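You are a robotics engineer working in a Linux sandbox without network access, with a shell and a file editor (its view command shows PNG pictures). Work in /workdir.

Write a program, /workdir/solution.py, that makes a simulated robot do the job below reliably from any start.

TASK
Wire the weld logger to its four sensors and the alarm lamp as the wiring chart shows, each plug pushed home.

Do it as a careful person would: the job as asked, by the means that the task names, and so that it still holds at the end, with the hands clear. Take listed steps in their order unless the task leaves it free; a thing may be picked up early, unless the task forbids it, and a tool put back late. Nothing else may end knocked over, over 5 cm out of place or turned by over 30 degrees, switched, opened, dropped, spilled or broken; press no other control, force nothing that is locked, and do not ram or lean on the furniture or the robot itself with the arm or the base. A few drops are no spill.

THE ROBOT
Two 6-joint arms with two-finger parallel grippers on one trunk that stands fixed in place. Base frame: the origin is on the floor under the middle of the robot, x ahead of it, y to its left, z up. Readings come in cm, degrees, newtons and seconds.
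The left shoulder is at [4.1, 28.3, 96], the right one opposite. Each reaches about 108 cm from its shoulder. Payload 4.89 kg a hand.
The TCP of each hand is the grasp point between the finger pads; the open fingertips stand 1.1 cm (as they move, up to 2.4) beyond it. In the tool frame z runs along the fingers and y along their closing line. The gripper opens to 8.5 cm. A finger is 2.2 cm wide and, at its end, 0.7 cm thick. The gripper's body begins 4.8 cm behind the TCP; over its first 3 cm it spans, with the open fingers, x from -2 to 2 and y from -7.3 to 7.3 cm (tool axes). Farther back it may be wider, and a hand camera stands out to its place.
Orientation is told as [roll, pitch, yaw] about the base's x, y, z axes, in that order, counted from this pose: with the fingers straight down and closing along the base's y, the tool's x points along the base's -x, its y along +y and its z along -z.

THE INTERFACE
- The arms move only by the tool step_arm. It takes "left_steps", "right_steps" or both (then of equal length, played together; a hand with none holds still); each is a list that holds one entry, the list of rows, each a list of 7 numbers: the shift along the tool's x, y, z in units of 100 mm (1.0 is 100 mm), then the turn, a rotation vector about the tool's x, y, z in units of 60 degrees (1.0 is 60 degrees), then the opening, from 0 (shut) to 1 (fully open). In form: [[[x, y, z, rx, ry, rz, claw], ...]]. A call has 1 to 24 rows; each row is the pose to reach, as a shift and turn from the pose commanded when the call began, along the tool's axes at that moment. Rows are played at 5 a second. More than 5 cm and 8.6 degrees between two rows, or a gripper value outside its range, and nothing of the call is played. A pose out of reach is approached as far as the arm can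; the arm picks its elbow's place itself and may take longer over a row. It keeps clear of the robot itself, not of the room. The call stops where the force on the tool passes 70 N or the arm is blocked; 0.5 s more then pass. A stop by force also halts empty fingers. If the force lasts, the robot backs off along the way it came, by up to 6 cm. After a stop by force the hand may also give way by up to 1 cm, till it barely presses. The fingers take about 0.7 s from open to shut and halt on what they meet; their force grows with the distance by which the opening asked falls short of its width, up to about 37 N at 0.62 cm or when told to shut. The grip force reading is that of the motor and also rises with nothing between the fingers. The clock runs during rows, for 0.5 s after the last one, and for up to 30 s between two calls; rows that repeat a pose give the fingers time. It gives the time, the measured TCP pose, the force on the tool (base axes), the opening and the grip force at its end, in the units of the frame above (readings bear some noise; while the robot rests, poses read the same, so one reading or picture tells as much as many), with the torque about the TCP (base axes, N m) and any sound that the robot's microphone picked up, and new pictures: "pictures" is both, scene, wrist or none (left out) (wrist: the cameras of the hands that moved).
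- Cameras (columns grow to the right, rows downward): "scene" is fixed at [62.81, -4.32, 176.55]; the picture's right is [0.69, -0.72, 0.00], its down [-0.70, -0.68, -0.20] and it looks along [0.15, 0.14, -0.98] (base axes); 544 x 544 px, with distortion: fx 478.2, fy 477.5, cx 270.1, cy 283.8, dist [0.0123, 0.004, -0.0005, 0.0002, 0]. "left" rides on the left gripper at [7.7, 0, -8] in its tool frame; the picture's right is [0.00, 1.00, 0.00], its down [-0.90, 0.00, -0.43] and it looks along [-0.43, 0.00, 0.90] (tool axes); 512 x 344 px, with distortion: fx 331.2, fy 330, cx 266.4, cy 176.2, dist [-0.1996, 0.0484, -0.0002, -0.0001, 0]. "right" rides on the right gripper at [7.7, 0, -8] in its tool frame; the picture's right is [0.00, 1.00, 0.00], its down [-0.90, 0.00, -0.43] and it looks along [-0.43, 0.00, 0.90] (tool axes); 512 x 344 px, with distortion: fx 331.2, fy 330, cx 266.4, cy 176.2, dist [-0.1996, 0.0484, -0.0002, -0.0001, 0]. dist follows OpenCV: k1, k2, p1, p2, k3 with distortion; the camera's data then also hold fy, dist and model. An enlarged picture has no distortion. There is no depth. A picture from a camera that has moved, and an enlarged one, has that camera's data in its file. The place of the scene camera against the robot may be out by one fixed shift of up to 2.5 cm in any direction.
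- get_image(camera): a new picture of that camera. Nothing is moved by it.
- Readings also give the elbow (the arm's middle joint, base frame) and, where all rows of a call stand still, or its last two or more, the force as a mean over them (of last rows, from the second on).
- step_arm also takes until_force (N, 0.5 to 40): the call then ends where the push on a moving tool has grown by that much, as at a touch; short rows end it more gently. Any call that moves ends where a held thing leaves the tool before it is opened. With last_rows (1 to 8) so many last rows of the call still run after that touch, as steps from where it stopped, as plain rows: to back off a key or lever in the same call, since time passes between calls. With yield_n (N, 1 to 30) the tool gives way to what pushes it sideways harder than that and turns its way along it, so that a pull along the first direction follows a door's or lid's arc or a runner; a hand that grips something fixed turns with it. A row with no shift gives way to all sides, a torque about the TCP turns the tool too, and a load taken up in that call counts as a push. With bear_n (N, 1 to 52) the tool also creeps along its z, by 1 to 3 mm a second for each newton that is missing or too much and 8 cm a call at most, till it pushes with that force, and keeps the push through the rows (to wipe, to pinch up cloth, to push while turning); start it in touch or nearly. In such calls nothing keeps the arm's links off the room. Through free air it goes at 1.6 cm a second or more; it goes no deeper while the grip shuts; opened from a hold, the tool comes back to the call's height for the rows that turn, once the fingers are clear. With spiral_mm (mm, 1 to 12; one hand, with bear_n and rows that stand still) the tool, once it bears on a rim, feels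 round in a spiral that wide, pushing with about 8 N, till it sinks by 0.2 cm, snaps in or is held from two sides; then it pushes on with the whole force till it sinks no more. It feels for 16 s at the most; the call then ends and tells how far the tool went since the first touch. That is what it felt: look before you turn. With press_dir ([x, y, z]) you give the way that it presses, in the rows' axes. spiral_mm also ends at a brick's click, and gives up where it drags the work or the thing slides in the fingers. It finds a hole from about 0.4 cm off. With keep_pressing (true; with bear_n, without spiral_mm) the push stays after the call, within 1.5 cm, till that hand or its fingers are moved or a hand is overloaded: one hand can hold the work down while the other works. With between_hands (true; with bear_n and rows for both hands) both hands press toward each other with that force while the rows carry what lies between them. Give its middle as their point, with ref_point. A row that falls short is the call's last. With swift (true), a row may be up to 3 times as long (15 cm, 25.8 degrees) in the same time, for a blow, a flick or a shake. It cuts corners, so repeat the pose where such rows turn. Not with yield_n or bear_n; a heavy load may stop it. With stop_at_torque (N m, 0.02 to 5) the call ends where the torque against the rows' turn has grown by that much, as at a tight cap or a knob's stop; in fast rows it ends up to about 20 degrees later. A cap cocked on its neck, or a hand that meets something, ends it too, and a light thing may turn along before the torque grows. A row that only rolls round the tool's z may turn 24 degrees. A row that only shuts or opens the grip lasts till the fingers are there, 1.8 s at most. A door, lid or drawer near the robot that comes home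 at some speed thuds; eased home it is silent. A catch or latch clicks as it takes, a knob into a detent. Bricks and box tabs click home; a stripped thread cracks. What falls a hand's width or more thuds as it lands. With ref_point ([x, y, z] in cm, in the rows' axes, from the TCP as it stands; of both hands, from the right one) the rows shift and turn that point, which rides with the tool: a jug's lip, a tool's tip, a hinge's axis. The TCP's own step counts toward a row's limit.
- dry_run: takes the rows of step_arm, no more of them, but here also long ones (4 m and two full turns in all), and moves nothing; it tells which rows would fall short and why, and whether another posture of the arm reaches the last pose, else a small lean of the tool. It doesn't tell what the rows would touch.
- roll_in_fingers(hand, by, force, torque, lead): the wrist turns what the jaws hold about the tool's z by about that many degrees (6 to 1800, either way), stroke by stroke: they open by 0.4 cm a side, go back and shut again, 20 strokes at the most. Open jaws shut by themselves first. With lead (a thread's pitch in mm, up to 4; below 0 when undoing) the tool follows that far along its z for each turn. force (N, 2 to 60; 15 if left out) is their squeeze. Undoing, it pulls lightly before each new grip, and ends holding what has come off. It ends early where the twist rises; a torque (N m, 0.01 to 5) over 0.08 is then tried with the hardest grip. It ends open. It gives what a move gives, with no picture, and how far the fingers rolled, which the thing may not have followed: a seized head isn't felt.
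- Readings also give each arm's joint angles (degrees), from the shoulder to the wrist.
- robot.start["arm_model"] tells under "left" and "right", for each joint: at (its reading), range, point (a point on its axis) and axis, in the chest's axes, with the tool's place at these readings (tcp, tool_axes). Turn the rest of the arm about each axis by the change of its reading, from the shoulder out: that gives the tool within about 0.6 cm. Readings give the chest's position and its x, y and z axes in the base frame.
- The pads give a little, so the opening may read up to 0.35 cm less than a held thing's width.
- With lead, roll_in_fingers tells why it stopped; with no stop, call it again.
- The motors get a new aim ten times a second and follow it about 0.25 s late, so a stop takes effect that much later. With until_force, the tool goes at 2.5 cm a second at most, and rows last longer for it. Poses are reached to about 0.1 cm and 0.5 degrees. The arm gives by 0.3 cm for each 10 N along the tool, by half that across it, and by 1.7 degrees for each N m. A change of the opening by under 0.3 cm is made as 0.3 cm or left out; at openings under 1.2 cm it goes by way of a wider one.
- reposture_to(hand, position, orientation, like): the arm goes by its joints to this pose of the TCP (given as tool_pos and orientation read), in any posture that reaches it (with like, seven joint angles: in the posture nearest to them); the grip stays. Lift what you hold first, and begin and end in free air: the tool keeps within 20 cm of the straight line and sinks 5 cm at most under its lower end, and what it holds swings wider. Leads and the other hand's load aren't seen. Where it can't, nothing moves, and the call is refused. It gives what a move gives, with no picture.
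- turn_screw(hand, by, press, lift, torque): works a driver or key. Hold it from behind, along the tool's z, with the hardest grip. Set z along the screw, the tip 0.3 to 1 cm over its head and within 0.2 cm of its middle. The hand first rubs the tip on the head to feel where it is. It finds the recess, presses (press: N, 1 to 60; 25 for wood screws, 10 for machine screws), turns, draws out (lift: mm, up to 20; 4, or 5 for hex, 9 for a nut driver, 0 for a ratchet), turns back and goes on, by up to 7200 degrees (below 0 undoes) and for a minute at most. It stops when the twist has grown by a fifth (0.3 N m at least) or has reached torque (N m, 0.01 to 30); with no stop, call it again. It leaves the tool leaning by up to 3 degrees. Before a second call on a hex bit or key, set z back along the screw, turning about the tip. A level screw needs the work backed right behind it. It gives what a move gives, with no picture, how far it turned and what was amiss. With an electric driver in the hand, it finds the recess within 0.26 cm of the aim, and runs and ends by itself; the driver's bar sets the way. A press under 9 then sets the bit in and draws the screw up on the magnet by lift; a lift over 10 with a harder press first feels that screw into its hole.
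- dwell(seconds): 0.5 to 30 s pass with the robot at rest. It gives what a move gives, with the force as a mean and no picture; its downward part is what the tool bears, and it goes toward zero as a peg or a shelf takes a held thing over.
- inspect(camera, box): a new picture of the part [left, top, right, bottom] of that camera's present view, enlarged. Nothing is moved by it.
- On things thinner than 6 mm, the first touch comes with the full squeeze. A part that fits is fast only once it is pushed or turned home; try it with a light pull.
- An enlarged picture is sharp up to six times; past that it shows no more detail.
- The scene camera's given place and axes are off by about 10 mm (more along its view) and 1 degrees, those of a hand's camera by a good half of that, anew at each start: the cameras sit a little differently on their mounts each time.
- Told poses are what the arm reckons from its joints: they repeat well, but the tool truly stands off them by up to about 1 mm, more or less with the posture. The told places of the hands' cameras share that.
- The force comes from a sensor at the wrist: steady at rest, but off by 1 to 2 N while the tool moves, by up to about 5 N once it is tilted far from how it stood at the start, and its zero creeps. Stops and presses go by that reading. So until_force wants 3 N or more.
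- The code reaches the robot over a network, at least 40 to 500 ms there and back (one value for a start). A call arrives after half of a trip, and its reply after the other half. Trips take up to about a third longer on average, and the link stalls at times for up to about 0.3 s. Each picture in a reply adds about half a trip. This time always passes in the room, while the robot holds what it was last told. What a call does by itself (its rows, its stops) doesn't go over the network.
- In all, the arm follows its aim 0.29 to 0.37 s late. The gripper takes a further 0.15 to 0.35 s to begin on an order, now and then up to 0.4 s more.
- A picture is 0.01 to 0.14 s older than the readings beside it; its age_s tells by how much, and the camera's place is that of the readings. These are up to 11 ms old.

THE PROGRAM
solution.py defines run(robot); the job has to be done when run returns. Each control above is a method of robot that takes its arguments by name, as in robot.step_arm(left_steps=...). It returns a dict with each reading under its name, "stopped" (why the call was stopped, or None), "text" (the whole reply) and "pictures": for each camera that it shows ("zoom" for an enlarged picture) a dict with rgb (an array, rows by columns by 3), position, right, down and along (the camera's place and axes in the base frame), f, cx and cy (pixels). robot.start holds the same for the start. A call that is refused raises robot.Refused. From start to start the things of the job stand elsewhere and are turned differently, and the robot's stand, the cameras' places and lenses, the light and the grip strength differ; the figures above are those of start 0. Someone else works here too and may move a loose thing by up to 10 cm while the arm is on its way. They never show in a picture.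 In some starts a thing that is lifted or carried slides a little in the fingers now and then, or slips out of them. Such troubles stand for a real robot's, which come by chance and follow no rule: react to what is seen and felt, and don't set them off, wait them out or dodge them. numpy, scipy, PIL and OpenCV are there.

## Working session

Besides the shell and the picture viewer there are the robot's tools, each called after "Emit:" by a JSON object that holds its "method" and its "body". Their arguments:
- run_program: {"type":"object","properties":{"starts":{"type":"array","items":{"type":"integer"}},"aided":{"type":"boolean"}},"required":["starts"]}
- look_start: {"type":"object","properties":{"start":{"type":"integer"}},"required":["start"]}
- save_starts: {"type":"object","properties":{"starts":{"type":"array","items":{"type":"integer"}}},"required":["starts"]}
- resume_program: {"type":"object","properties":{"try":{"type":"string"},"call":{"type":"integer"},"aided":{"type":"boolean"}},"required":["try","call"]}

Start 0 reads:
t: 0.0
left_tool_pos: [58.66, 21.3, 105.47]
left_orientation: [0.0, 0.0, 0.1]
left_force: [0.0, 0.0, 0.0]
left_moment: [0.0, 0.0, 0.0]
left_width: 8.53
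left_gripper_force: 0.1
left_joint angles: [7.8, 9.0, 0.0, 93.2, 102.2, 90.0, 7.8]
left_elbow: [12.5, 40.41, 138.0]
right_tool_pos: [53.14, -17.9, 107.63]
right_orientation: [0.0, 0.0, 0.0]
right_force: [0.0, 0.0, 0.0]
right_moment: [0.0, 0.0, 0.0]
right_width: 8.53
right_gripper_force: 0.1
right_joint angles: [12.4, 3.5, 0.0, 96.2, 99.7, 90.0, 12.4]
right_elbow: [8.4, -40.77, 138.43]
chest position: [-0.01, -0.02, 96.0]
chest axes: [[1.0, 0.0, 0.0], [0.0, 1.0, 0.0], [0.0, 0.0, 1.0]]
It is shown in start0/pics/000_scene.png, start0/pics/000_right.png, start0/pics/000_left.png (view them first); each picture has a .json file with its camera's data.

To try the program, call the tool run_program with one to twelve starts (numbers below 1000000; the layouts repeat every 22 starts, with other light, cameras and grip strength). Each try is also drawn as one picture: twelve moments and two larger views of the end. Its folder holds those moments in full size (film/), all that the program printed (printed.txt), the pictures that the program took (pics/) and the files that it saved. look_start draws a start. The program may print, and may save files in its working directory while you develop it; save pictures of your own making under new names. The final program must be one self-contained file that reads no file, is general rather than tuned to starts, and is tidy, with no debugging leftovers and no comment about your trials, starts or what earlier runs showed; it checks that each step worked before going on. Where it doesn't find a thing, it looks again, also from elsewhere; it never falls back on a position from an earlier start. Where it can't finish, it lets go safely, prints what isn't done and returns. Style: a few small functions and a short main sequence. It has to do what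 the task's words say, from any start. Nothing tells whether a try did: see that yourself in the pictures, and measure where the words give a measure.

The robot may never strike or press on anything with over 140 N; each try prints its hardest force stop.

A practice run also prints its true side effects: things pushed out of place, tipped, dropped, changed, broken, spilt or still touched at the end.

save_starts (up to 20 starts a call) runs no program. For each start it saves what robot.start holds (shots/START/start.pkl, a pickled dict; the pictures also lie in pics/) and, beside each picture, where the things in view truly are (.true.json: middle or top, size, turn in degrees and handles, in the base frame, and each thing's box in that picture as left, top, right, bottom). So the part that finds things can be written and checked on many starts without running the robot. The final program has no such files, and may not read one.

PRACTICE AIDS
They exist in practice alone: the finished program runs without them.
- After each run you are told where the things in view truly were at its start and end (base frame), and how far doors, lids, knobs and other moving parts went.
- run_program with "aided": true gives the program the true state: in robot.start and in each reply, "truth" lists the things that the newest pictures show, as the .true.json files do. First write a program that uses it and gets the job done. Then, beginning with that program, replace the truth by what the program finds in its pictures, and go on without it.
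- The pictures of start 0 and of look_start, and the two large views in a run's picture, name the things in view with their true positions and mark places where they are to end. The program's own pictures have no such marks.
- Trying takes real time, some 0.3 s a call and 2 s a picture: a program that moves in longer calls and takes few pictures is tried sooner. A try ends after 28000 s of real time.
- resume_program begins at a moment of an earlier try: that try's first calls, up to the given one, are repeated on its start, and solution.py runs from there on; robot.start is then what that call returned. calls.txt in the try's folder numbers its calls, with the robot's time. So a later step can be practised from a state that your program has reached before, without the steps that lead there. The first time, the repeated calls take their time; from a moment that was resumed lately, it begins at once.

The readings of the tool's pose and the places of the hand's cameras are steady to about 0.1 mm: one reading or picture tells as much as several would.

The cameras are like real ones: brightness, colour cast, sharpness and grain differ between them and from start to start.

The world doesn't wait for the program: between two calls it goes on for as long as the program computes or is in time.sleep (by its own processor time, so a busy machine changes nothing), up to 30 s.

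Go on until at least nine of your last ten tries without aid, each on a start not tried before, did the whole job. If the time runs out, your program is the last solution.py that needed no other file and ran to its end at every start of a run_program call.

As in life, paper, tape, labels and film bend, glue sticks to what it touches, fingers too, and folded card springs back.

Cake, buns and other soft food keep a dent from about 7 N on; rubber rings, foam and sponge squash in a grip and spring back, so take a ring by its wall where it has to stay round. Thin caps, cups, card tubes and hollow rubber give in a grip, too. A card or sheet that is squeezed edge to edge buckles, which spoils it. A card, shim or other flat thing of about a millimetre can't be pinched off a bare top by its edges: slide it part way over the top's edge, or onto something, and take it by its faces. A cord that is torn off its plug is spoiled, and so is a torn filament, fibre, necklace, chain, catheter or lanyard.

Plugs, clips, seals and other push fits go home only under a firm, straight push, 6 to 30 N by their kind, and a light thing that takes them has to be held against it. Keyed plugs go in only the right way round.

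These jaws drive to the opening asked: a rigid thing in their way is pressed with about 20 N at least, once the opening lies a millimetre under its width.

```bash
cd /workdir; ls -laR . | head -50; cat start0/pics/*.json; nproc; python3 -c "import cv2, scipy, numpy; print(cv2.__version__, scipy.__version__, numpy.__version__)"; pip list 2>/dev/null
```

```text
.:
total 16
drwxr-xr-x  4 agent agent 4096 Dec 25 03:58 .
drwxr-xr-x 22 root  root  4096 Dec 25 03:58 ..
drwxr-xr-x  2 agent agent 4096 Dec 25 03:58 pics
drwxr-xr-x  3 agent agent 4096 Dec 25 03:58 start0

./pics:
total 8
drwxr-xr-x 2 agent agent 4096 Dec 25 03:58 .
drwxr-xr-x 4 agent agent 4096 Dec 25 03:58 ..

./start0:
total 12
drwxr-xr-x 3 agent agent 4096 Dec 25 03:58 .
drwxr-xr-x 4 agent agent 4096 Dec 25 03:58 ..
drwxr-xr-x 2 agent agent 4096 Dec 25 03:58 pics

./start0/pics:
total 964
drwxr-xr-x 2 agent agent   4096 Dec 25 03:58 .
drwxr-xr-x 3 agent agent   4096 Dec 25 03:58 ..
-rw-r--r-- 1 agent agent    275 Jan  1  1970 000_left.json
-rw-r--r-- 1 agent agent 252070 Jan  1  1970 000_left.png
-rw-r--r-- 1 agent agent    270 Jan  1  1970 000_right.json
-rw-r--r-- 1 agent agent 218084 Jan  1  1970 000_right.png
-rw-r--r-- 1 agent agent    270 Jan  1  1970 000_scene.json
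-rw-r--r-- 1 agent agent 488764 Jan  1  1970 000_scene.png
{"position": [51.03, 21.31, 113.49], "right": [-0.0004, 1.0, -0.0005], "down": [0.9022, 0.0005, 0.4313], "along": [0.4313, -0.0003, -0.9022], "f": 331.2, "cx": 266.4, "cy": 176.2, "fy": 330.0, "dist": [-0.1996, 0.0484, -0.0002, -0.0001, 0], "model": "radial", "age_s": 0.026}{"position": [45.51, -17.79, 115.67], "right": [0.0004, 1.0, 0.0002], "down": [0.9024, -0.0004, 0.431], "along": [0.431, -0.0, -0.9024], "f": 331.2, "cx": 266.4, "cy": 176.2, "fy": 330.0, "dist": [-0.1996, 0.0484, -0.0002, -0.0001, 0], "model": "radial", "age_s": 0.029}{"position": [62.81, -4.32, 176.55], "right": [0.6946, -0.7194, 0.0], "down": [-0.7043, -0.68, -0.2036], "along": [0.1465, 0.1414, -0.979], "f": 478.2, "cx": 270.1, "cy": 283.8, "fy": 477.5, "dist": [0.0123, 0.004, -0.0005, 0.0002, 0], "model": "radial", "age_s": 0.053}2
4.12.0 1.16.1 2.3.5
```

View /workdir/start0/pics/000_scene.png

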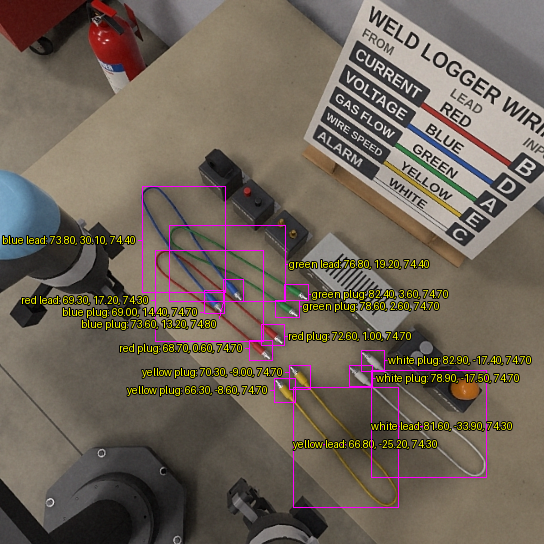

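View /workdir/start0/pics/000_right.png

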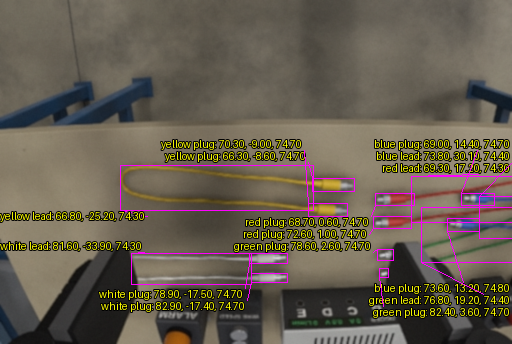

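View /workdir/start0/pics/000_left.png

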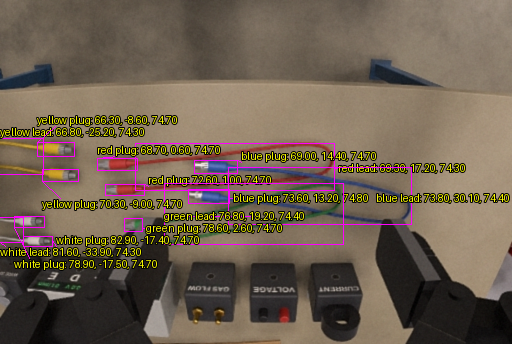

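Emit:
{"method": "save_starts", "body": {"starts": [0,1,2,3,4,5,6,7,8,9,10,11,12,13,14,15,16,17,18,19]}}

```text
shots/0: start.pkl, pics/000_scene.true.json, pics/000_right.true.json, pics/000_left.true.json
shots/1: start.pkl, pics/000_scene.true.json, pics/000_right.true.json, pics/000_left.true.json
shots/2: start.pkl, pics/000_scene.true.json, pics/000_right.true.json, pics/000_left.true.json
shots/3: start.pkl, pics/000_scene.true.json, pics/000_right.true.json, pics/000_left.true.json
shots/4: start.pkl, pics/000_scene.true.json, pics/000_right.true.json, pics/000_left.true.json
shots/5: start.pkl, pics/000_scene.true.json, pics/000_right.true.json, pics/000_left.true.json
shots/6: start.pkl, pics/000_scene.true.json, pics/000_right.true.json, pics/000_left.true.json
shots/7: start.pkl, pics/000_scene.true.json, pics/000_right.true.json, pics/000_left.true.json
shots/8: start.pkl, pics/000_scene.true.json, pics/000_right.true.json, pics/000_left.true.json
shots/9: start.pkl, pics/000_scene.true.json, pics/000_right.true.json, pics/000_left.true.json
shots/10: start.pkl, pics/000_scene.true.json, pics/000_right.true.json, pics/000_left.true.json
shots/11: start.pkl, pics/000_scene.true.json, pics/000_right.true.json, pics/000_left.true.json
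shots/12: start.pkl, pics/000_scene.true.json, pics/000_right.true.json, pics/000_left.true.json
shots/13: start.pkl, pics/000_scene.true.json, pics/000_right.true.json, pics/000_left.true.json
shots/14: start.pkl, pics/000_scene.true.json, pics/000_right.true.json, pics/000_left.true.json
shots/15: start.pkl, pics/000_scene.true.json, pics/000_right.true.json, pics/000_left.true.json
shots/16: start.pkl, pics/000_scene.true.json, pics/000_right.true.json, pics/000_left.true.json
shots/17: start.pkl, pics/000_scene.true.json, pics/000_right.true.json, pics/000_left.true.json
shots/18: start.pkl, pics/000_scene.true.json, pics/000_right.true.json, pics/000_left.true.json
shots/19: start.pkl, pics/000_scene.true.json, pics/000_right.true.json, pics/000_left.true.json
```

Emit:
{"method": "look_start", "body": {"start": 1}}

```text
t: 0.0
left_tool_pos: [63.18, 42.5, 106.94]
left_orientation: [0.0, 0.0, 0.0]
left_force: [0.0, 0.0, 0.0]
left_moment: [0.0, 0.0, 0.0]
left_width: 8.52
left_gripper_force: 0.0
left_joint angles: [-14.1, 9.4, 0.0, 90.5, 100.0, 90.0, -14.1]
left_elbow: [12.91, 43.02, 137.89]
right_tool_pos: [54.51, -13.21, 104.6]
right_orientation: [0.0, 0.0, 0.0]
right_force: [0.0, 0.0, 0.0]
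right_moment: [0.0, 0.0, 0.0]
right_width: 8.52
right_gripper_force: 0.0
right_joint angles: [16.9, 9.0, 0.0, 94.5, 103.5, 90.0, 17.0]
right_elbow: [12.2, -39.39, 138.0]
chest position: [0.0, 0.0, 96.0]
chest axes: [[1.0, 0.0, 0.0], [0.0, 1.0, 0.0], [0.0, 0.0, 1.0]]
pictures: runs/002_start1/pics/000_scene.png, runs/002_start1/pics/000_right.png, runs/002_start1/pics/000_left.png
```

```bash
cd /workdir; ls -R shots/0; cat shots/0/pics/000_scene.true.json; echo; cat shots/0/pics/000_left.true.json | head -c 1500; python3 -c "
import pickle
s=pickle.load(open('shots/0/start.pkl','rb'))
for k,v in s.items():
    if k=='pictures':
        for c,p in v.items(): print(c,{a:(b if a!='rgb' else b.shape) for a,b in p.items()})
    else: print(k,repr(v))
"
```

```text
shots/0:
pics
start.pkl

shots/0/pics:
000_left.json
000_left.png
000_left.true.json
000_right.json
000_right.png
000_right.true.json
000_scene.json
000_scene.png
000_scene.true.json
{"time_s": 0.0, "things": [{"name": "red lead", "centre": [69.3, 17.2, 74.3], "corners": [[66.4, 29.2, 74.2], [68.5, 3.2, 74.7], [72.5, 3.6, 74.7], [69.6, 29.6, 74.2]], "top_z": 74.8, "box": [155, 250, 263, 341]}, {"name": "red plug", "centre": [68.7, 0.6, 74.7], "size": [1.5, 1.5, 5.6], "yaw": 17.0, "tilt": 90, "foot_top_z": [74.0, 75.5], "box": [249, 340, 272, 360]}, {"name": "red plug", "centre": [72.6, 1.0, 74.7], "size": [1.5, 1.5, 5.6], "yaw": 18.0, "tilt": 90, "foot_top_z": [74.0, 75.5], "box": [261, 324, 284, 345]}, {"name": "blue lead", "centre": [73.8, 30.1, 74.4], "corners": [[69.2, 17.0, 74.7], [73.8, 15.8, 74.9], [77.7, 42.1, 74.2], [74.8, 42.5, 74.2]], "top_z": 74.9, "box": [142, 186, 225, 292]}, {"name": "blue plug", "centre": [69.0, 14.4, 74.7], "size": [1.5, 1.5, 5.6], "yaw": 164.0, "tilt": 90, "foot_top_z": [74.0, 75.5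], "box": [204, 290, 224, 313]}, {"name": "blue plug", "centre": [73.6, 13.2, 74.8], "size": [1.5, 1.5, 5.6], "yaw": -151.0, "tilt": 88, "foot_top_z": [73.9, 75.7], "box": [223, 279, 243, 301]}, {"name": "green lead", "centre": [76.8, 19.2, 74.4], "corners": [[72.2, 31.0, 74.3], [78.2, 5.2, 74.7], [81.9, 6.1, 74.7], [75.1, 31.5, 74.7]], "top_z": 74.8, "box": [169, 225, 285, 301]}, {"name": "green plug", "centre": [78.6, 2.6, 74.7], "size": [1.5, 1.5, 5.6], "yaw": -172.0, "tilt": 90, "foot_top_z": [73.9, 75.6], "box": [275, 300, 299, 317]}, {"name": "green plug", "centre": [82.4, 3.6, 74.7], "size": [1.5, 1.5, 5.6], "yaw": -169.0, "tilt": 90, "foot_top_z": [73.9, 75.6], "box": [284, 284, 308, 300]}, {"name": "yellow lead", "centre": [66.8, -25.2, 74.3], "corners": [[64.2, -37.2, 74.2], [67.3, -37.5, 74.2], [70.1, -11.5, 74.7], [66.1, -11.2, 74.7]], "top_z": 74.8, "box": [293, 387, 398, 507]}, {"name": "yellow plug", "centre": [66.3, -8.6, 74.7], "size": [1.5, 1.5, 5.6], "yaw": 5.0, "tilt": 90, "foot_top_z": [74.0, 75.5], "box": [274, 378, 295, 402]}, {"name": "yellow plug", "centre": [70.3, -9.0, 74.7], "size": [1.5, 1.5, 5.6], "yaw": 59.0, "tilt": 90, "foot_top_z": [74.0, 75.5], "box": [289, 365, 310, 389]}, {"name": "white lead", "centre": [81.6, -33.9, 74.3], "corners": [[79.0, -20.1, 74.7], [80.4, -46.3, 74.2], [83.6, -46.1, 74.2], [83.0, -20.0, 74.7]], "top_z": 74.8, "box": [371, 370, 486, 477]}, {"name": "white plug", "centre": [78.9, -17.5, 74.7], "size": [1.5, 1.5, 5.6], "yaw": 37.0, "tilt": 90, "foot_top_z": [74.0, 75.5], "box": [349, 365, 372, 386]}, {"name": "white plug", "centre": [82.9, -17.4, 74.7], "size": [1.5, 1.5, 5.6], "yaw": 18.0, "tilt": 90, "foot_top_z": [74.0, 75.5], "box": [361, 350, 384, 371]}]}
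{"time_s": 0.0, "things": [{"name": "red lead", "centre": [69.3, 17.2, 74.3], "corners": [[66.4, 29.2, 74.2], [68.5, 3.2, 74.7], [72.5, 3.6, 74.7], [69.6, 29.6, 74.2]], "top_z": 74.8, "box": [135, 143, 334, 190]}, {"name": "red plug", "centre": [68.7, 0.6, 74.7], "size": [1.5, 1.5, 5.6], "yaw": 17.0, "tilt": 90, "foot_top_z": [74.0, 75.5], "box": [97, 158, 137, 170]}, {"name": "red plug", "centre": [72.6, 1.0, 74.7], "size": [1.5, 1.5, 5.6], "yaw": 18.0, "tilt": 90, "foot_top_z": [74.0, 75.5], "box": [105, 184, 144, 195]}, {"name": "blue lead", "centre": [73.8, 30.1, 74.4], "corners": [[69.2, 17.0, 74.7], [73.8, 15.8, 74.9], [77.7, 42.1, 74.2], [74.8, 42.5, 74.2]], "top_z": 74.9, "box": [228, 167, 411, 224]}, {"name": "blue plug", "centre": [69.0, 14.4, 74.7], "size": [1.5, 1.5, 5.6], "yaw": 164.0, "tilt": 90, "foot_top_z": [74.0, 75.5], "box": [194, 160, 237, 173]}, {"name": "blue plug", "centre": [73.6, 13.2, 74.8], "size": [1.5, 1.5, 5.6], "yaw": -151.0, "tilt": 88, "foot_top_z": [73.9, 75.7], "box": [188, 189, 229, 203]}, {"name": "green lead", "centre": [76.8, 19.2, 74.4], "corners": [[72.2, 31.0, 74.3], [78.2, 5.2, 74.7], [81.9, 6.1, 74.7], [75.1, 31.5, 74.7]], "top_z": 74.8, "box": [164, 183, 343, 244]}, {"name": "green plug", "centre": [78.6, 2.6, 74.7], "size": [1.5, 1.5, 5.6], "yaw": -172.0, "tilt": 90, "foot_top_z": [73.9, 75.6], "box": [124, 218, 142, 231]}, {"name": "green plug", "centre": [82.4, 3.6, 74.7], "size": [1.5, 1.5, 5.6], "yaw": -169.0, "tilt": 90, "fostopped None
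text 't: 0.0\nleft_tool_pos: [58.66, 21.3, 105.47]\nleft_orientation: [0.0, 0.0, 0.1]\nleft_force: [0.0, 0.0, 0.0]\nleft_moment: [0.0, 0.0, 0.0]\nleft_width: 8.53\nleft_gripper_force: 0.1\nleft_joint angles: [7.8, 9.0, 0.0, 93.2, 102.2, 90.0, 7.8]\nleft_elbow: [12.5, 40.41, 138.0]\nright_tool_pos: [53.14, -17.9, 107.63]\nright_orientation: [0.0, 0.0, 0.0]\nright_force: [0.0, 0.0, 0.0]\nright_moment: [0.0, 0.0, 0.0]\nright_width: 8.53\nright_gripper_force: 0.1\nright_joint angles: [12.4, 3.5, 0.0, 96.2, 99.7, 90.0, 12.4]\nright_elbow: [8.4, -40.77, 138.43]\nchest position: [-0.01, -0.02, 96.0]\nchest axes: [[1.0, 0.0, 0.0], [0.0, 1.0, 0.0], [0.0, 0.0, 1.0]]'
t 0.0
left_tool_pos [58.66, 21.3, 105.47]
left_orientation [0.0, 0.0, 0.1]
left_force [0.0, 0.0, 0.0]
left_moment [0.0, 0.0, 0.0]
left_width 8.53
left_gripper_force 0.1
left_joint angles [7.8, 9.0, 0.0, 93.2, 102.2, 90.0, 7.8]
left_elbow [12.5, 40.41, 138.0]
right_tool_pos [53.14, -17.9, 107.63]
right_orientation [0.0, 0.0, 0.0]
right_force [0.0, 0.0, 0.0]
right_moment [0.0, 0.0, 0.0]
right_width 8.53
right_gripper_force 0.1
right_joint angles [12.4, 3.5, 0.0, 96.2, 99.7, 90.0, 12.4]
right_elbow [8.4, -40.77, 138.43]
chest position [-0.01, -0.02, 96.0]
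chest axes [[1.0, 0.0, 0.0], [0.0, 1.0, 0.0], [0.0, 0.0, 1.0]]
scene {'position': array([ 62.81,  -4.32, 176.55]), 'right': array([ 0.6946, -0.7194,  0.    ]), 'down': array([-0.7043, -0.68  , -0.2036]), 'along': array([ 0.1465,  0.1414, -0.979 ]), 'f': 478.2, 'cx': 270.1, 'cy': 283.8, 'fy': 477.5, 'dist': array([ 0.0123,  0.004 , -0.0005,  0.0002,  0.    ]), 'model': 'radial', 'age_s': 0.053, 'rgb': (544, 544, 3)}
right {'position': array([ 45.51, -17.79, 115.67]), 'right': array([4.e-04, 1.e+00, 2.e-04]), 'down': array([ 9.024e-01, -4.000e-04,  4.310e-01]), 'along': array([ 0.431 , -0.    , -0.9024]), 'f': 331.2, 'cx': 266.4, 'cy': 176.2, 'fy': 330.0, 'dist': array([-1.996e-01,  4.840e-02, -2.000e-04, -1.000e-04,  0.000e+00]), 'model': 'radial', 'age_s': 0.029, 'rgb': (344, 512, 3)}
left {'position': array([ 51.03,  21.31, 113.49]), 'right': array([-4.e-04,  1.e+00, -5.e-04]), 'down': array([9.022e-01, 5.000e-04, 4.313e-01]), 'along': array([ 4.313e-01, -3.000e-04, -9.022e-01]), 'f': 331.2, 'cx': 266.4, 'cy': 176.2, 'fy': 330.0, 'dist': array([-1.996e-01,  4.840e-02, -2.000e-04, -1.000e-04,  0.000e+00]), 'model': 'radial', 'age_s': 0.026, 'rgb': (344, 512, 3)}
arm_model {'left': {'at': [7.76, 8.99, 0.0, 93.21, 102.25, 89.98, 7.82], 'range': [[-170.0, 170.0], [-95.0, 112.0], [0.0, 0.0], [2.0, 164.0], [-66.0, 273.0], [-170.0, 170.0], [-175.0, 175.0]], 'point': [[6.0, 42.0, 0.0], [4.14, 28.33, 0.0], [4.14, 28.33, 0.0], [12.49, 40.41, 41.98], [50.45, 35.24, 33.69], [48.74, 22.65, 33.69], [58.65, 21.3, 23.7]], 'axis': [[0.0, 0.0, -1.0], [0.135, 0.9908, 0.0], [0.0, 0.0, 0.0], [0.135, 0.9908, 0.0], [-0.135, -0.9908, 0.0], [0.9908, -0.135, 0.0007], [-0.0006, 0.0004, 1.0]], 'slides': [False, False, False, False, False, False, False], 'tcp': [58.66, 21.29, 9.49], 'tool_axes': [[-1.0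, -0.0011, -0.0006], [-0.0011, 1.0, -0.0004], [0.0006, -0.0004, -1.0]]}, 'right': {'at': [12.43, 3.46, 0.0, 96.21, 99.68, 90.0, 12.41], 'range': [[-170.0, 170.0], [-95.0, 112.0], [0.0, 0.0], [2.0, 164.0], [-66.0, 273.0], [-170.0, 170.0], [-175.0, 175.0]], 'point': [[6.0, -42.0, 0.0], [3.03, -28.52, 0.0], [3.03, -28.52, 0.0], [8.35, -40.77, 42.42], [46.09, -32.45, 35.84], [43.36, -20.05, 35.84], [53.13, -17.9, 25.84]], 'axis': [[0.0, 0.0, 1.0], [-0.2152, 0.9766, 0.0], [0.0, 0.0, 0.0], [-0.2152, 0.9766, 0.0], [0.2152, -0.9766, 0.0], [-0.9766, -0.2152, -0.0003], [0.0003, 0.0, -1.0]], 'slides': [False, False, False, False, False, False, False], 'tcp': [53.13, -17.9, 11.64], 'tool_axes': [[-1.0, -0.0002, -0.0003], [-0.0002, 1.0, 0.0], [0.0003, 0.0, -1.0]]}}
```

Emit:
{"method": "save_starts", "body": {"starts": [20,21]}}

```text
shots/20: start.pkl, pics/000_scene.true.json, pics/000_right.true.json, pics/000_left.true.json
shots/21: start.pkl, pics/000_scene.true.json, pics/000_right.true.json, pics/000_left.true.json
```

```bash
cd /workdir; mkdir -p dev v; cat > dev/mont.py <<'E'
import cv2, numpy as np, sys
def mont(ims, cols, out, s=1):
    ims=[cv2.imread(i) if isinstance(i,str) else i for i in ims]
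    if s!=1: ims=[cv2.resize(i,None,fx=s,fy=s,interpolation=cv2.INTER_CUBIC if s>1 else cv2.INTER_AREA) for i in ims]
    h=max(i.shape[0] for i in ims); w=max(i.shape[1] for i in ims)
    rows=(len(ims)+cols-1)//cols
    M=np.zeros((rows*h,cols*w,3),np.uint8)
    for k,i in enumerate(ims):
        if i.ndim==2: i=cv2.cvtColor(i,cv2.COLOR_GRAY2BGR)
        M[(k//cols)*h:(k//cols)*h+i.shape[0],(k%cols)*w:(k%cols)*w+i.shape[1]]=i
    cv2.imwrite(out,M)
if __name__=='__main__':
    mont(sys.argv[4:],int(sys.argv[2]),sys.argv[1],float(sys.argv[3]))
E
python3 dev/mont.py v/a.png 3 1 shots/{0,1,2,3,4,5}/pics/000_scene.png
python3 dev/mont.py v/b.png 4 0.8 shots/{6,7,8,9,10,11,12,13}/pics/000_scene.png
python3 dev/mont.py v/c.png 4 0.8 shots/{14,15,16,17,18,19,20,21}/pics/000_scene.png
```

```text
(no output)
```

View /workdir/v/a.png

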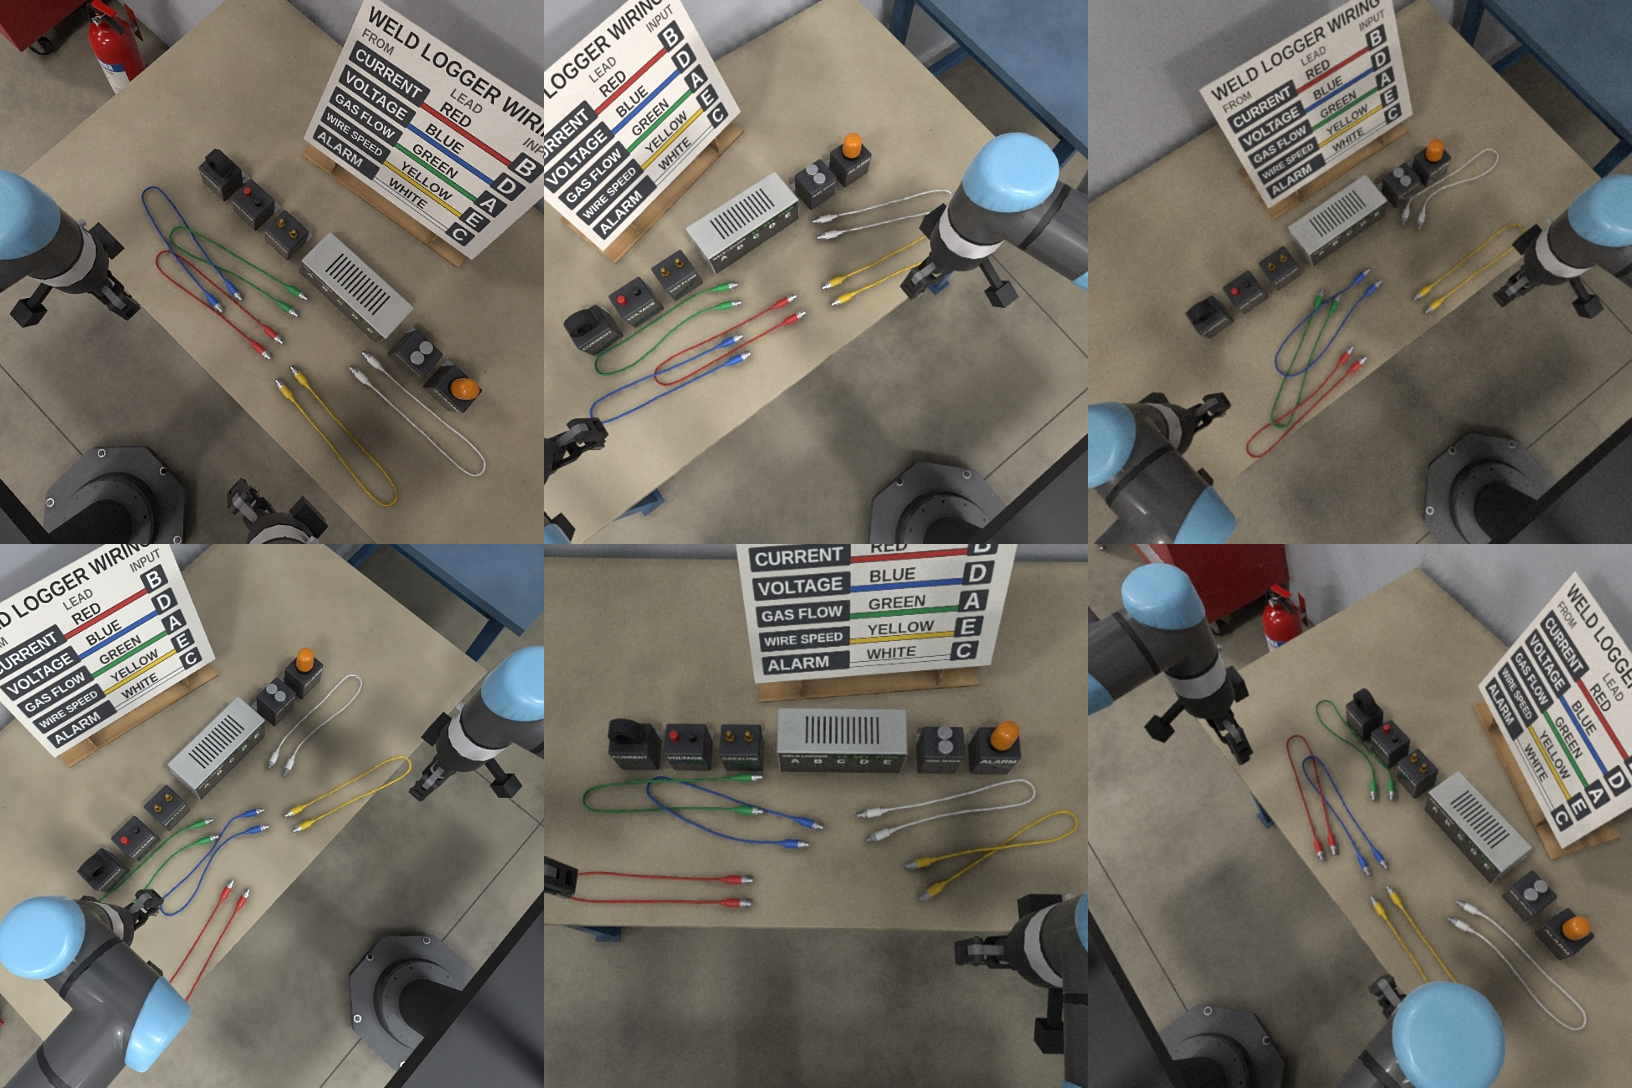

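View /workdir/v/b.png

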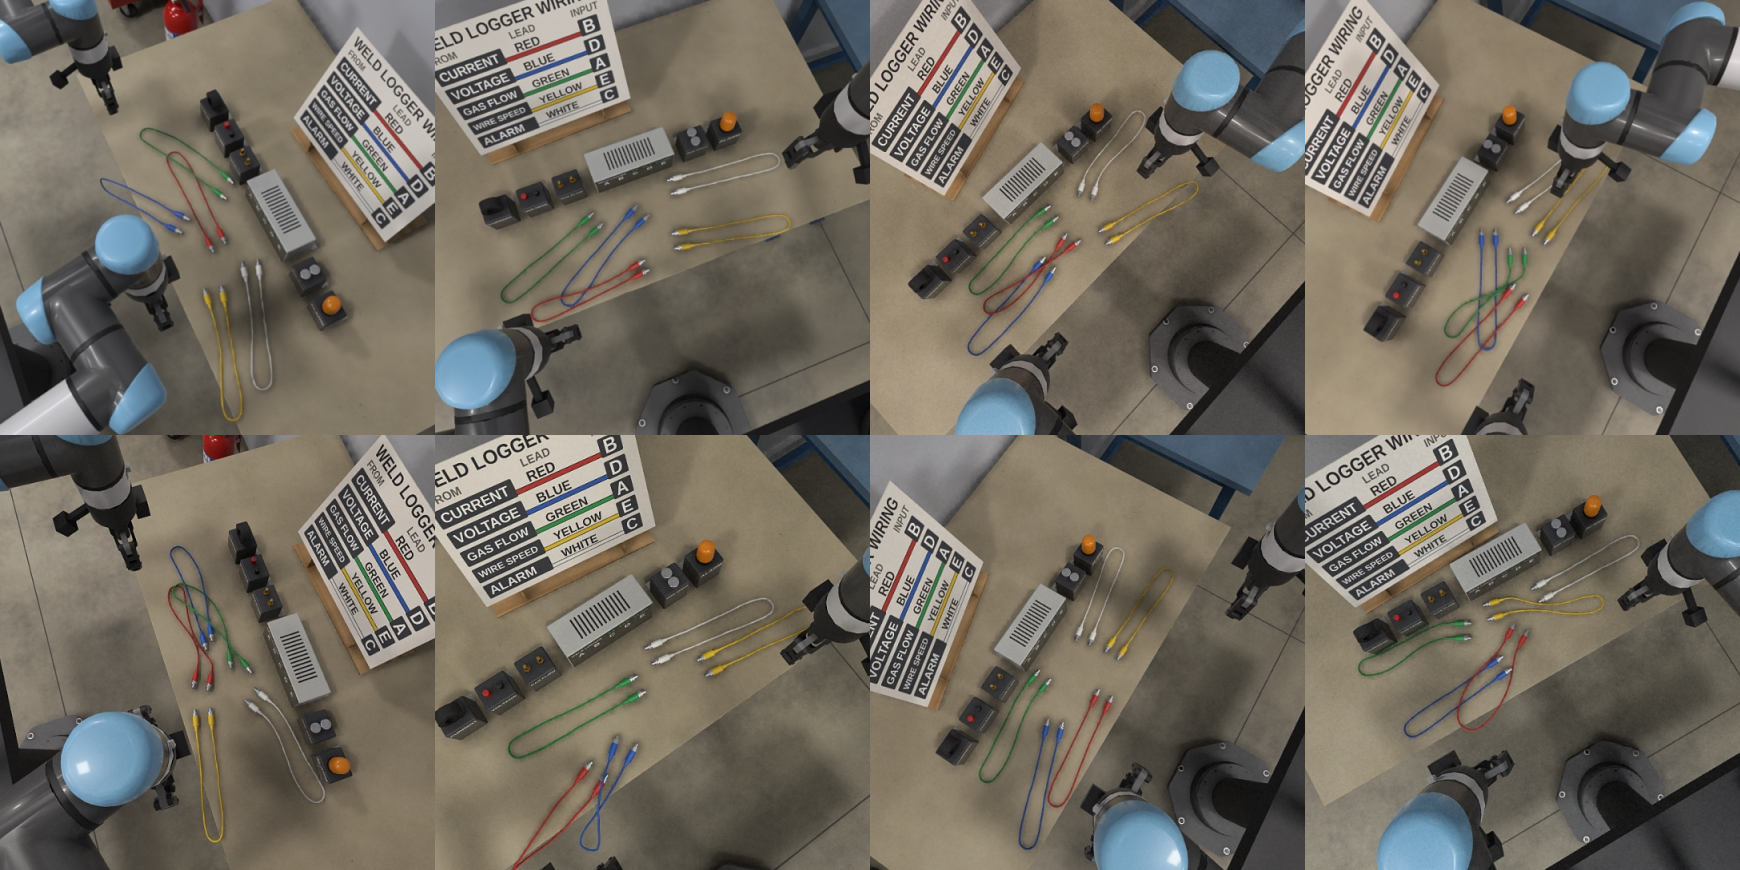

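View /workdir/v/c.png

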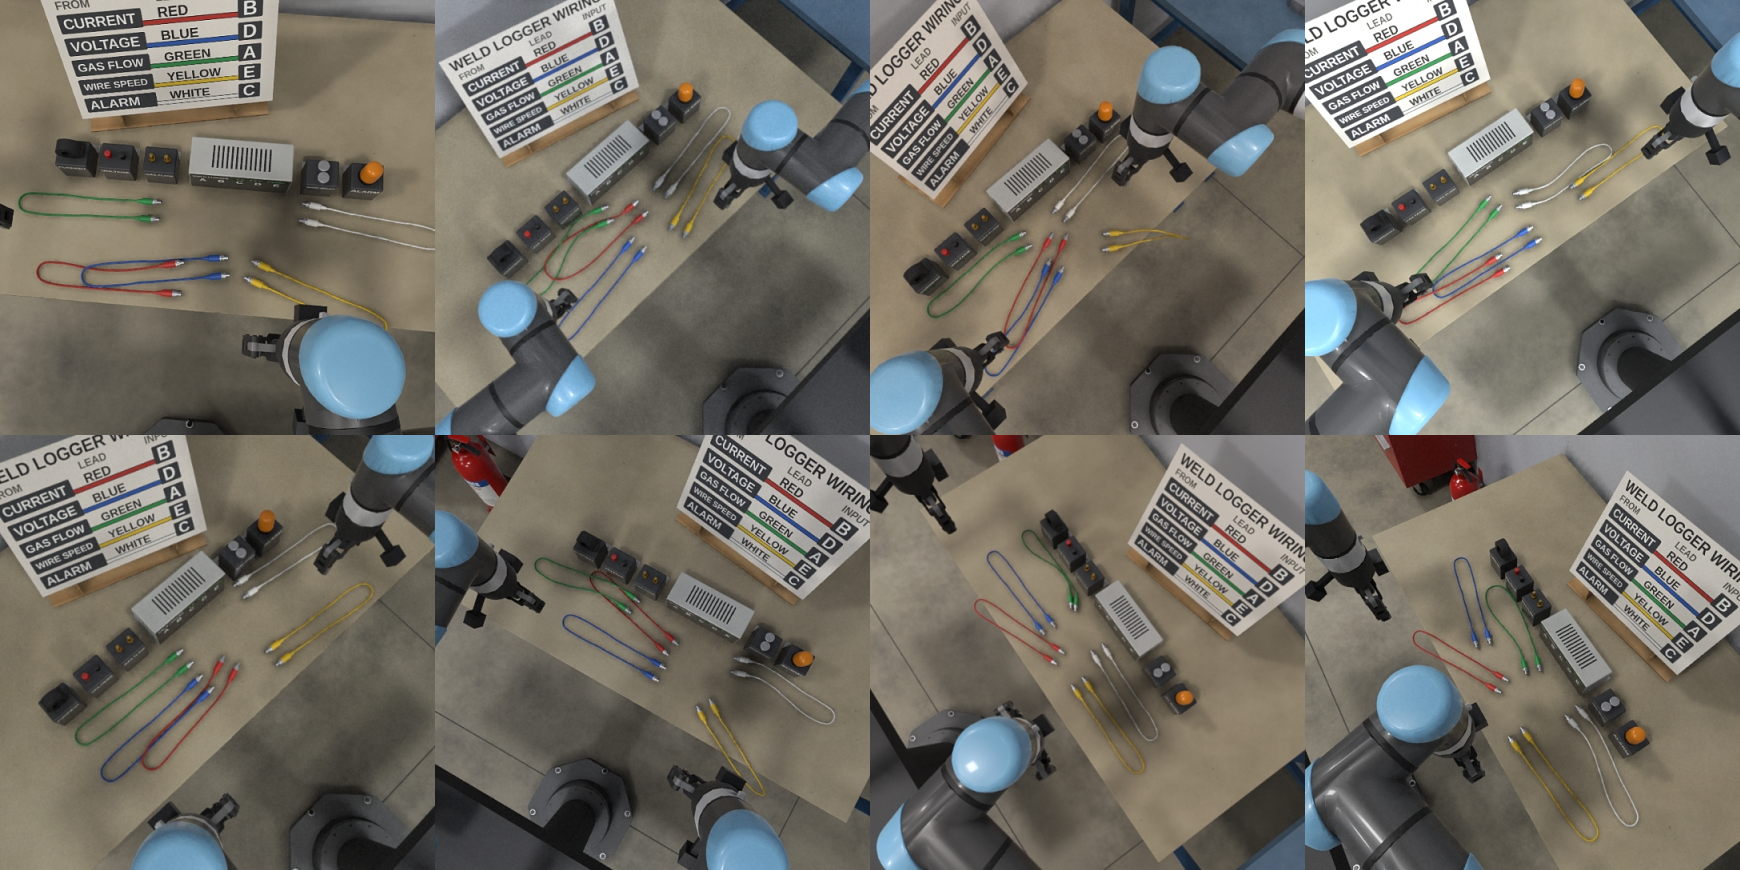

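```bash
cd /workdir; python3 - <<'E'
import json,pickle,numpy as np
for s in range(22):
    t=json.load(open(f'shots/{s}/pics/000_scene.true.json'))['things']
    st=pickle.load(open(f'shots/{s}/start.pkl','rb'))
    print(s, 'cam',st['pictures']['scene']['position'], round(st['pictures']['scene']['f']), 'L',st['left_tool_pos'],'R',st['right_tool_pos'], st['chest position'], set(x['name'] for x in t if 'plug' not in x['name'] and 'lead' not in x['name']))
    print('    ',' '.join(f"{x['name'][0]}({x['centre'][0]:.0f},{x['centre'][1]:.0f},{x['centre'][2]:.1f},t{x['tilt']})" for x in t if 'plug' in x['name']))
E
python3 dev/mont.py v/a.png 3 1 shots/{1,2,3,4,5,6}/pics/000_left.png shots/{1,2,3,4,5,6}/pics/000_right.png
```

```text
0 cam [ 62.81  -4.32 176.55] 478 L [58.66, 21.3, 105.47] R [53.14, -17.9, 107.63] [-0.01, -0.02, 96.0] set()
     r(69,1,74.7,t90) r(73,1,74.7,t90) b(69,14,74.7,t90) b(74,13,74.8,t88) g(79,3,74.7,t90) g(82,4,74.7,t90) y(66,-9,74.7,t90) y(70,-9,74.7,t90) w(79,-18,74.7,t90) w(83,-17,74.7,t90)
1 cam [ 45.28  17.48 175.41] 500 L [63.18, 42.5, 106.94] R [54.51, -13.21, 104.6] [0.0, 0.0, 96.0] set()
     r(68,4,74.7,t90) r(72,4,74.7,t90) b(68,18,74.7,t90) b(72,17,74.7,t90) g(79,13,74.7,t90) g(82,12,74.7,t90) y(66,-6,74.7,t90) y(70,-7,74.7,t90) w(79,-13,74.7,t90) w(82,-15,74.7,t90)
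2 cam [ 54.02  16.59 177.31] 453 L [66.37, 39.47, 103.36] R [53.43, -16.96, 105.13] [0.02, 0.01, 95.99] set()
     r(61,12,74.7,t90) r(64,13,74.7,t90) b(73,-2,74.7,t90) b(77,-1,74.7,t90) g(75,8,74.7,t90) g(78,10,74.7,t90) y(61,-10,74.7,t90) y(65,-10,74.7,t90) w(80,-22,74.7,t90) w(83,-19,74.7,t90)
3 cam [ 55.68  16.92 178.56] 458 L [70.25, 31.47, 103.8] R [52.14, -20.42, 104.43] [-0.02, -0.0, 96.0] set()
     r(63,16,74.7,t90) r(67,17,74.7,t90) b(72,3,74.7,t90) b(75,0,74.7,t90) g(78,12,74.7,t90) g(82,10,74.7,t90) y(65,-5,74.7,t90) y(68,-6,74.7,t90) w(77,-14,74.7,t90) w(81,-12,74.7,t90)
4 cam [ 52.12 -10.15 173.56] 570 L [62.73, 21.16, 110.29] R [56.62, -33.36, 102.79] [0.0, -0.01, 96.0] set()
     r(67,3,74.7,t90) r(71,3,74.7,t90) b(77,-6,74.7,t90) b(81,-9,74.7,t90) g(83,2,74.7,t90) g(90,2,74.7,t90) y(69,-30,74.7,t90) y(74,-28,74.7,t90) w(79,-22,74.7,t90) w(83,-20,74.7,t90)
5 cam [ 47.39 -15.94 176.33] 495 L [56.61, 31.2, 106.8] R [52.04, -20.83, 109.79] [-0.02, -0.0, 96.03] set()
     r(62,18,74.7,t90) r(65,17,74.7,t90) b(68,9,74.7,t90) b(71,8,74.7,t90) g(80,22,74.7,t90) g(83,20,74.7,t90) y(64,-0,74.7,t90) y(68,-0,74.7,t90) w(75,-13,74.7,t90) w(79,-11,74.7,t90)
6 cam [ 54.02 -42.69 201.59] 629 L [61.12, 31.18, 103.58] R [52.73, -18.98, 111.45] [0.0, 0.01, 96.01] set()
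     r(71,-2,74.7,t90) r(75,-2,74.7,t90) b(64,6,74.8,t90) b(68,8,74.7,t90) g(80,10,74.8,t89) g(84,13,74.7,t90) y(64,-15,74.7,t90) y(68,-17,74.7,t90) w(76,-13,74.7,t90) w(80,-14,74.7,t90)
7 cam [ 52.04   1.11 175.04] 476 L [52.55, 19.5, 103.41] R [66.51, -37.66, 110.51] [0.01, -0.0, 96.0] set()
     r(61,-1,74.7,t90) r(64,-1,74.7,t90) b(74,-6,74.7,t90) b(78,-5,74.7,t90) g(76,6,74.7,t90) g(80,7,74.7,t90) y(64,-15,74.7,t90) y(68,-16,74.7,t90) w(78,-20,74.7,t90) w(82,-20,74.7,t90)
8 cam [ 58.95  13.8  179.45] 457 L [55.36, 29.67, 110.12] R [65.81, -16.29, 104.68] [0.01, -0.0, 96.01] set()
     r(69,8,74.7,t90) r(72,10,74.7,t91) b(68,19,74.7,t90) b(72,19,74.7,t90) g(78,8,74.7,t90) g(82,7,74.7,t90) y(62,-1,74.7,t90) y(66,-2,74.7,t90) w(76,-7,74.7,t90) w(79,-5,74.7,t90)
9 cam [ 59.85  11.09 178.6 ] 465 L [53.7, 27.75, 109.8] R [65.09, -17.46, 104.99] [-0.0, -0.0, 95.99] set()
     r(61,10,74.8,t90) r(66,9,74.8,t90) b(76,-2,74.7,t90) b(80,0,74.7,t90) g(67,-1,74.7,t90) g(70,1,74.7,t90) y(64,-9,74.7,t90) y(68,-10,74.7,t90) w(74,-13,74.7,t90) w(78,-14,74.7,t90)
10 cam [ 62.68 -15.17 172.86] 463 L [59.95, 26.33, 109.29] R [54.59, -12.53, 111.61] [-0.0, 0.01, 96.01] set()
     r(64,5,74.7,t90) r(68,3,74.7,t90) b(70,14,74.7,t90) b(73,16,74.7,t90) g(75,7,74.7,t90) g(78,4,74.7,t90) y(61,-5,74.7,t90) y(65,-6,74.7,t90) w(76,-7,74.7,t90) w(80,-5,74.7,t90)
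11 cam [ 60.1   -3.41 175.85] 552 L [54.64, 12.54, 107.82] R [63.98, -38.12, 103.4] [0.0, -0.0, 95.99] set()
     r(66,6,74.8,t90) r(70,7,74.7,t90) b(68,-3,74.8,t90) b(71,-1,74.9,t85) g(78,-11,74.7,t90) g(82,-12,74.7,t90) y(72,-30,74.7,t90) y(76,-30,74.7,t90) w(81,-21,74.7,t90) w(85,-22,74.7,t90)
12 cam [ 59.67  16.84 177.37] 463 L [52.1, 20.71, 112.37] R [50.71, -23.85, 111.12] [0.01, 0.01, 96.0] set()
     r(62,2,74.7,t90) r(66,3,74.7,t90) b(69,15,74.7,t90) b(73,16,74.7,t90) g(80,7,74.7,t90) g(84,7,74.7,t90) y(66,-13,74.7,t90) y(70,-13,74.7,t90) w(76,-12,74.7,t90) w(80,-11,74.7,t90)
13 cam [ 57.27  11.15 174.36] 462 L [49.93, 25.37, 111.6] R [62.27, -19.0, 102.14] [-0.01, -0.02, 96.01] set()
     r(70,4,74.7,t90) r(74,6,74.7,t90) b(64,14,74.7,t90) b(68,14,74.7,t90) g(78,18,74.7,t90) g(82,16,74.7,t90) y(79,7,74.7,t90) y(83,6,74.7,t90) w(77,-7,74.7,t90) w(81,-7,74.7,t90)
14 cam [ 54.96  -7.21 176.41] 572 L [68.66, 32.71, 102.63] R [53.05, -18.08, 109.2] [-0.01, -0.01, 96.0] set()
     r(61,4,74.7,t90) r(68,4,74.7,t90) b(66,-6,74.7,t90) b(70,-6,74.7,t90) g(77,10,74.7,t90) g(81,10,74.7,t90) y(65,-15,74.7,t90) y(69,-16,74.7,t90) w(80,-26,74.7,t90) w(84,-27,74.7,t90)
15 cam [ 43.43  14.71 210.15] 660 L [63.14, 22.67, 110.19] R [56.73, -23.1, 109.89] [-0.01, -0.01, 96.0] set()
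     r(74,-10,74.7,t90) r(78,-11,74.7,t90) b(67,-4,74.7,t90) b(71,-3,74.7,t90) g(80,-3,74.7,t90) g(84,-4,74.7,t90) y(63,-18,74.7,t90) y(67,-16,74.7,t90) w(74,-22,74.7,t90) w(78,-21,74.7,t90)
16 cam [ 50.65   6.4  173.59] 463 L [60.26, 24.84, 102.45] R [67.1, -23.36, 102.79] [-0.01, 0.01, 96.0] set()
     r(72,-4,74.7,t90) r(75,-2,74.7,t90) b(66,2,74.7,t90) b(70,4,74.7,t90) g(78,5,74.7,t90) g(82,3,74.7,t90) y(62,-13,74.8,t90) y(65,-16,74.8,t90) w(77,-11,74.7,t90) w(81,-11,74.7,t90)
17 cam [ 55.78  22.26 178.26] 475 L [64.95, 40.16, 109.93] R [61.82, -19.87, 104.97] [0.01, -0.01, 96.01] set()
     r(61,23,74.8,t90) r(65,23,74.7,t90) b(63,11,74.7,t90) b(67,11,74.7,t90) g(76,15,74.7,t90) g(80,16,74.7,t90) y(65,-9,74.7,t90) y(69,-9,74.7,t90) w(72,7,74.7,t90) w(76,5,74.7,t90)
18 cam [ 53.31  18.93 178.9 ] 558 L [49.83, 25.66, 112.11] R [67.66, -27.39, 101.8] [-0.0, -0.0, 96.0] set()
     r(69,-2,74.7,t90) r(72,-1,74.7,t90) b(69,7,74.7,t90) b(73,7,74.7,t90) g(78,6,74.7,t90) g(81,6,74.7,t90) y(63,-13,74.7,t90) y(67,-14,74.7,t90) w(81,-20,74.7,t90) w(85,-20,74.7,t90)
19 cam [ 61.37  -3.01 180.29] 461 L [66.44, 32.05, 101.8] R [52.76, -18.95, 112.09] [-0.01, 0.0, 95.99] set()
     r(75,2,74.7,t90) r(79,0,74.7,t90) b(67,0,74.7,t90) b(71,0,74.7,t90) g(80,17,74.7,t90) g(84,16,74.7,t90) y(64,-17,74.7,t90) y(68,-19,74.7,t90) w(80,-21,74.7,t90) w(83,-20,74.7,t90)
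20 cam [ 63.61 -19.73 177.01] 427 L [62.97, 32.04, 110.7] R [53.24, -17.53, 111.14] [-0.01, 0.0, 95.97] set()
     r(65,-0,74.7,t90) r(69,1,74.7,t90) b(68,10,74.7,t90) b(72,10,74.7,t90) g(81,12,74.7,t90) g(82,10,74.7,t90) y(66,-13,74.7,t90) y(70,-13,74.7,t90) w(77,-8,74.7,t90) w(81,-8,74.7,t90)
21 cam [ 56.43 -27.74 170.55] 444 L [52.02, 20.9, 102.43] R [53.7, -15.91, 107.04] [0.01, -0.02, 96.01] set()
     r(66,-1,74.7,t90) r(70,1,74.7,t90) b(69,15,74.7,t90) b(73,14,74.7,t90) g(77,0,74.7,t90) g(81,-1,74.7,t90) y(64,-18,74.7,t90) y(68,-17,74.7,t90) w(80,-20,74.7,t90) w(84,-20,74.7,t90)
```

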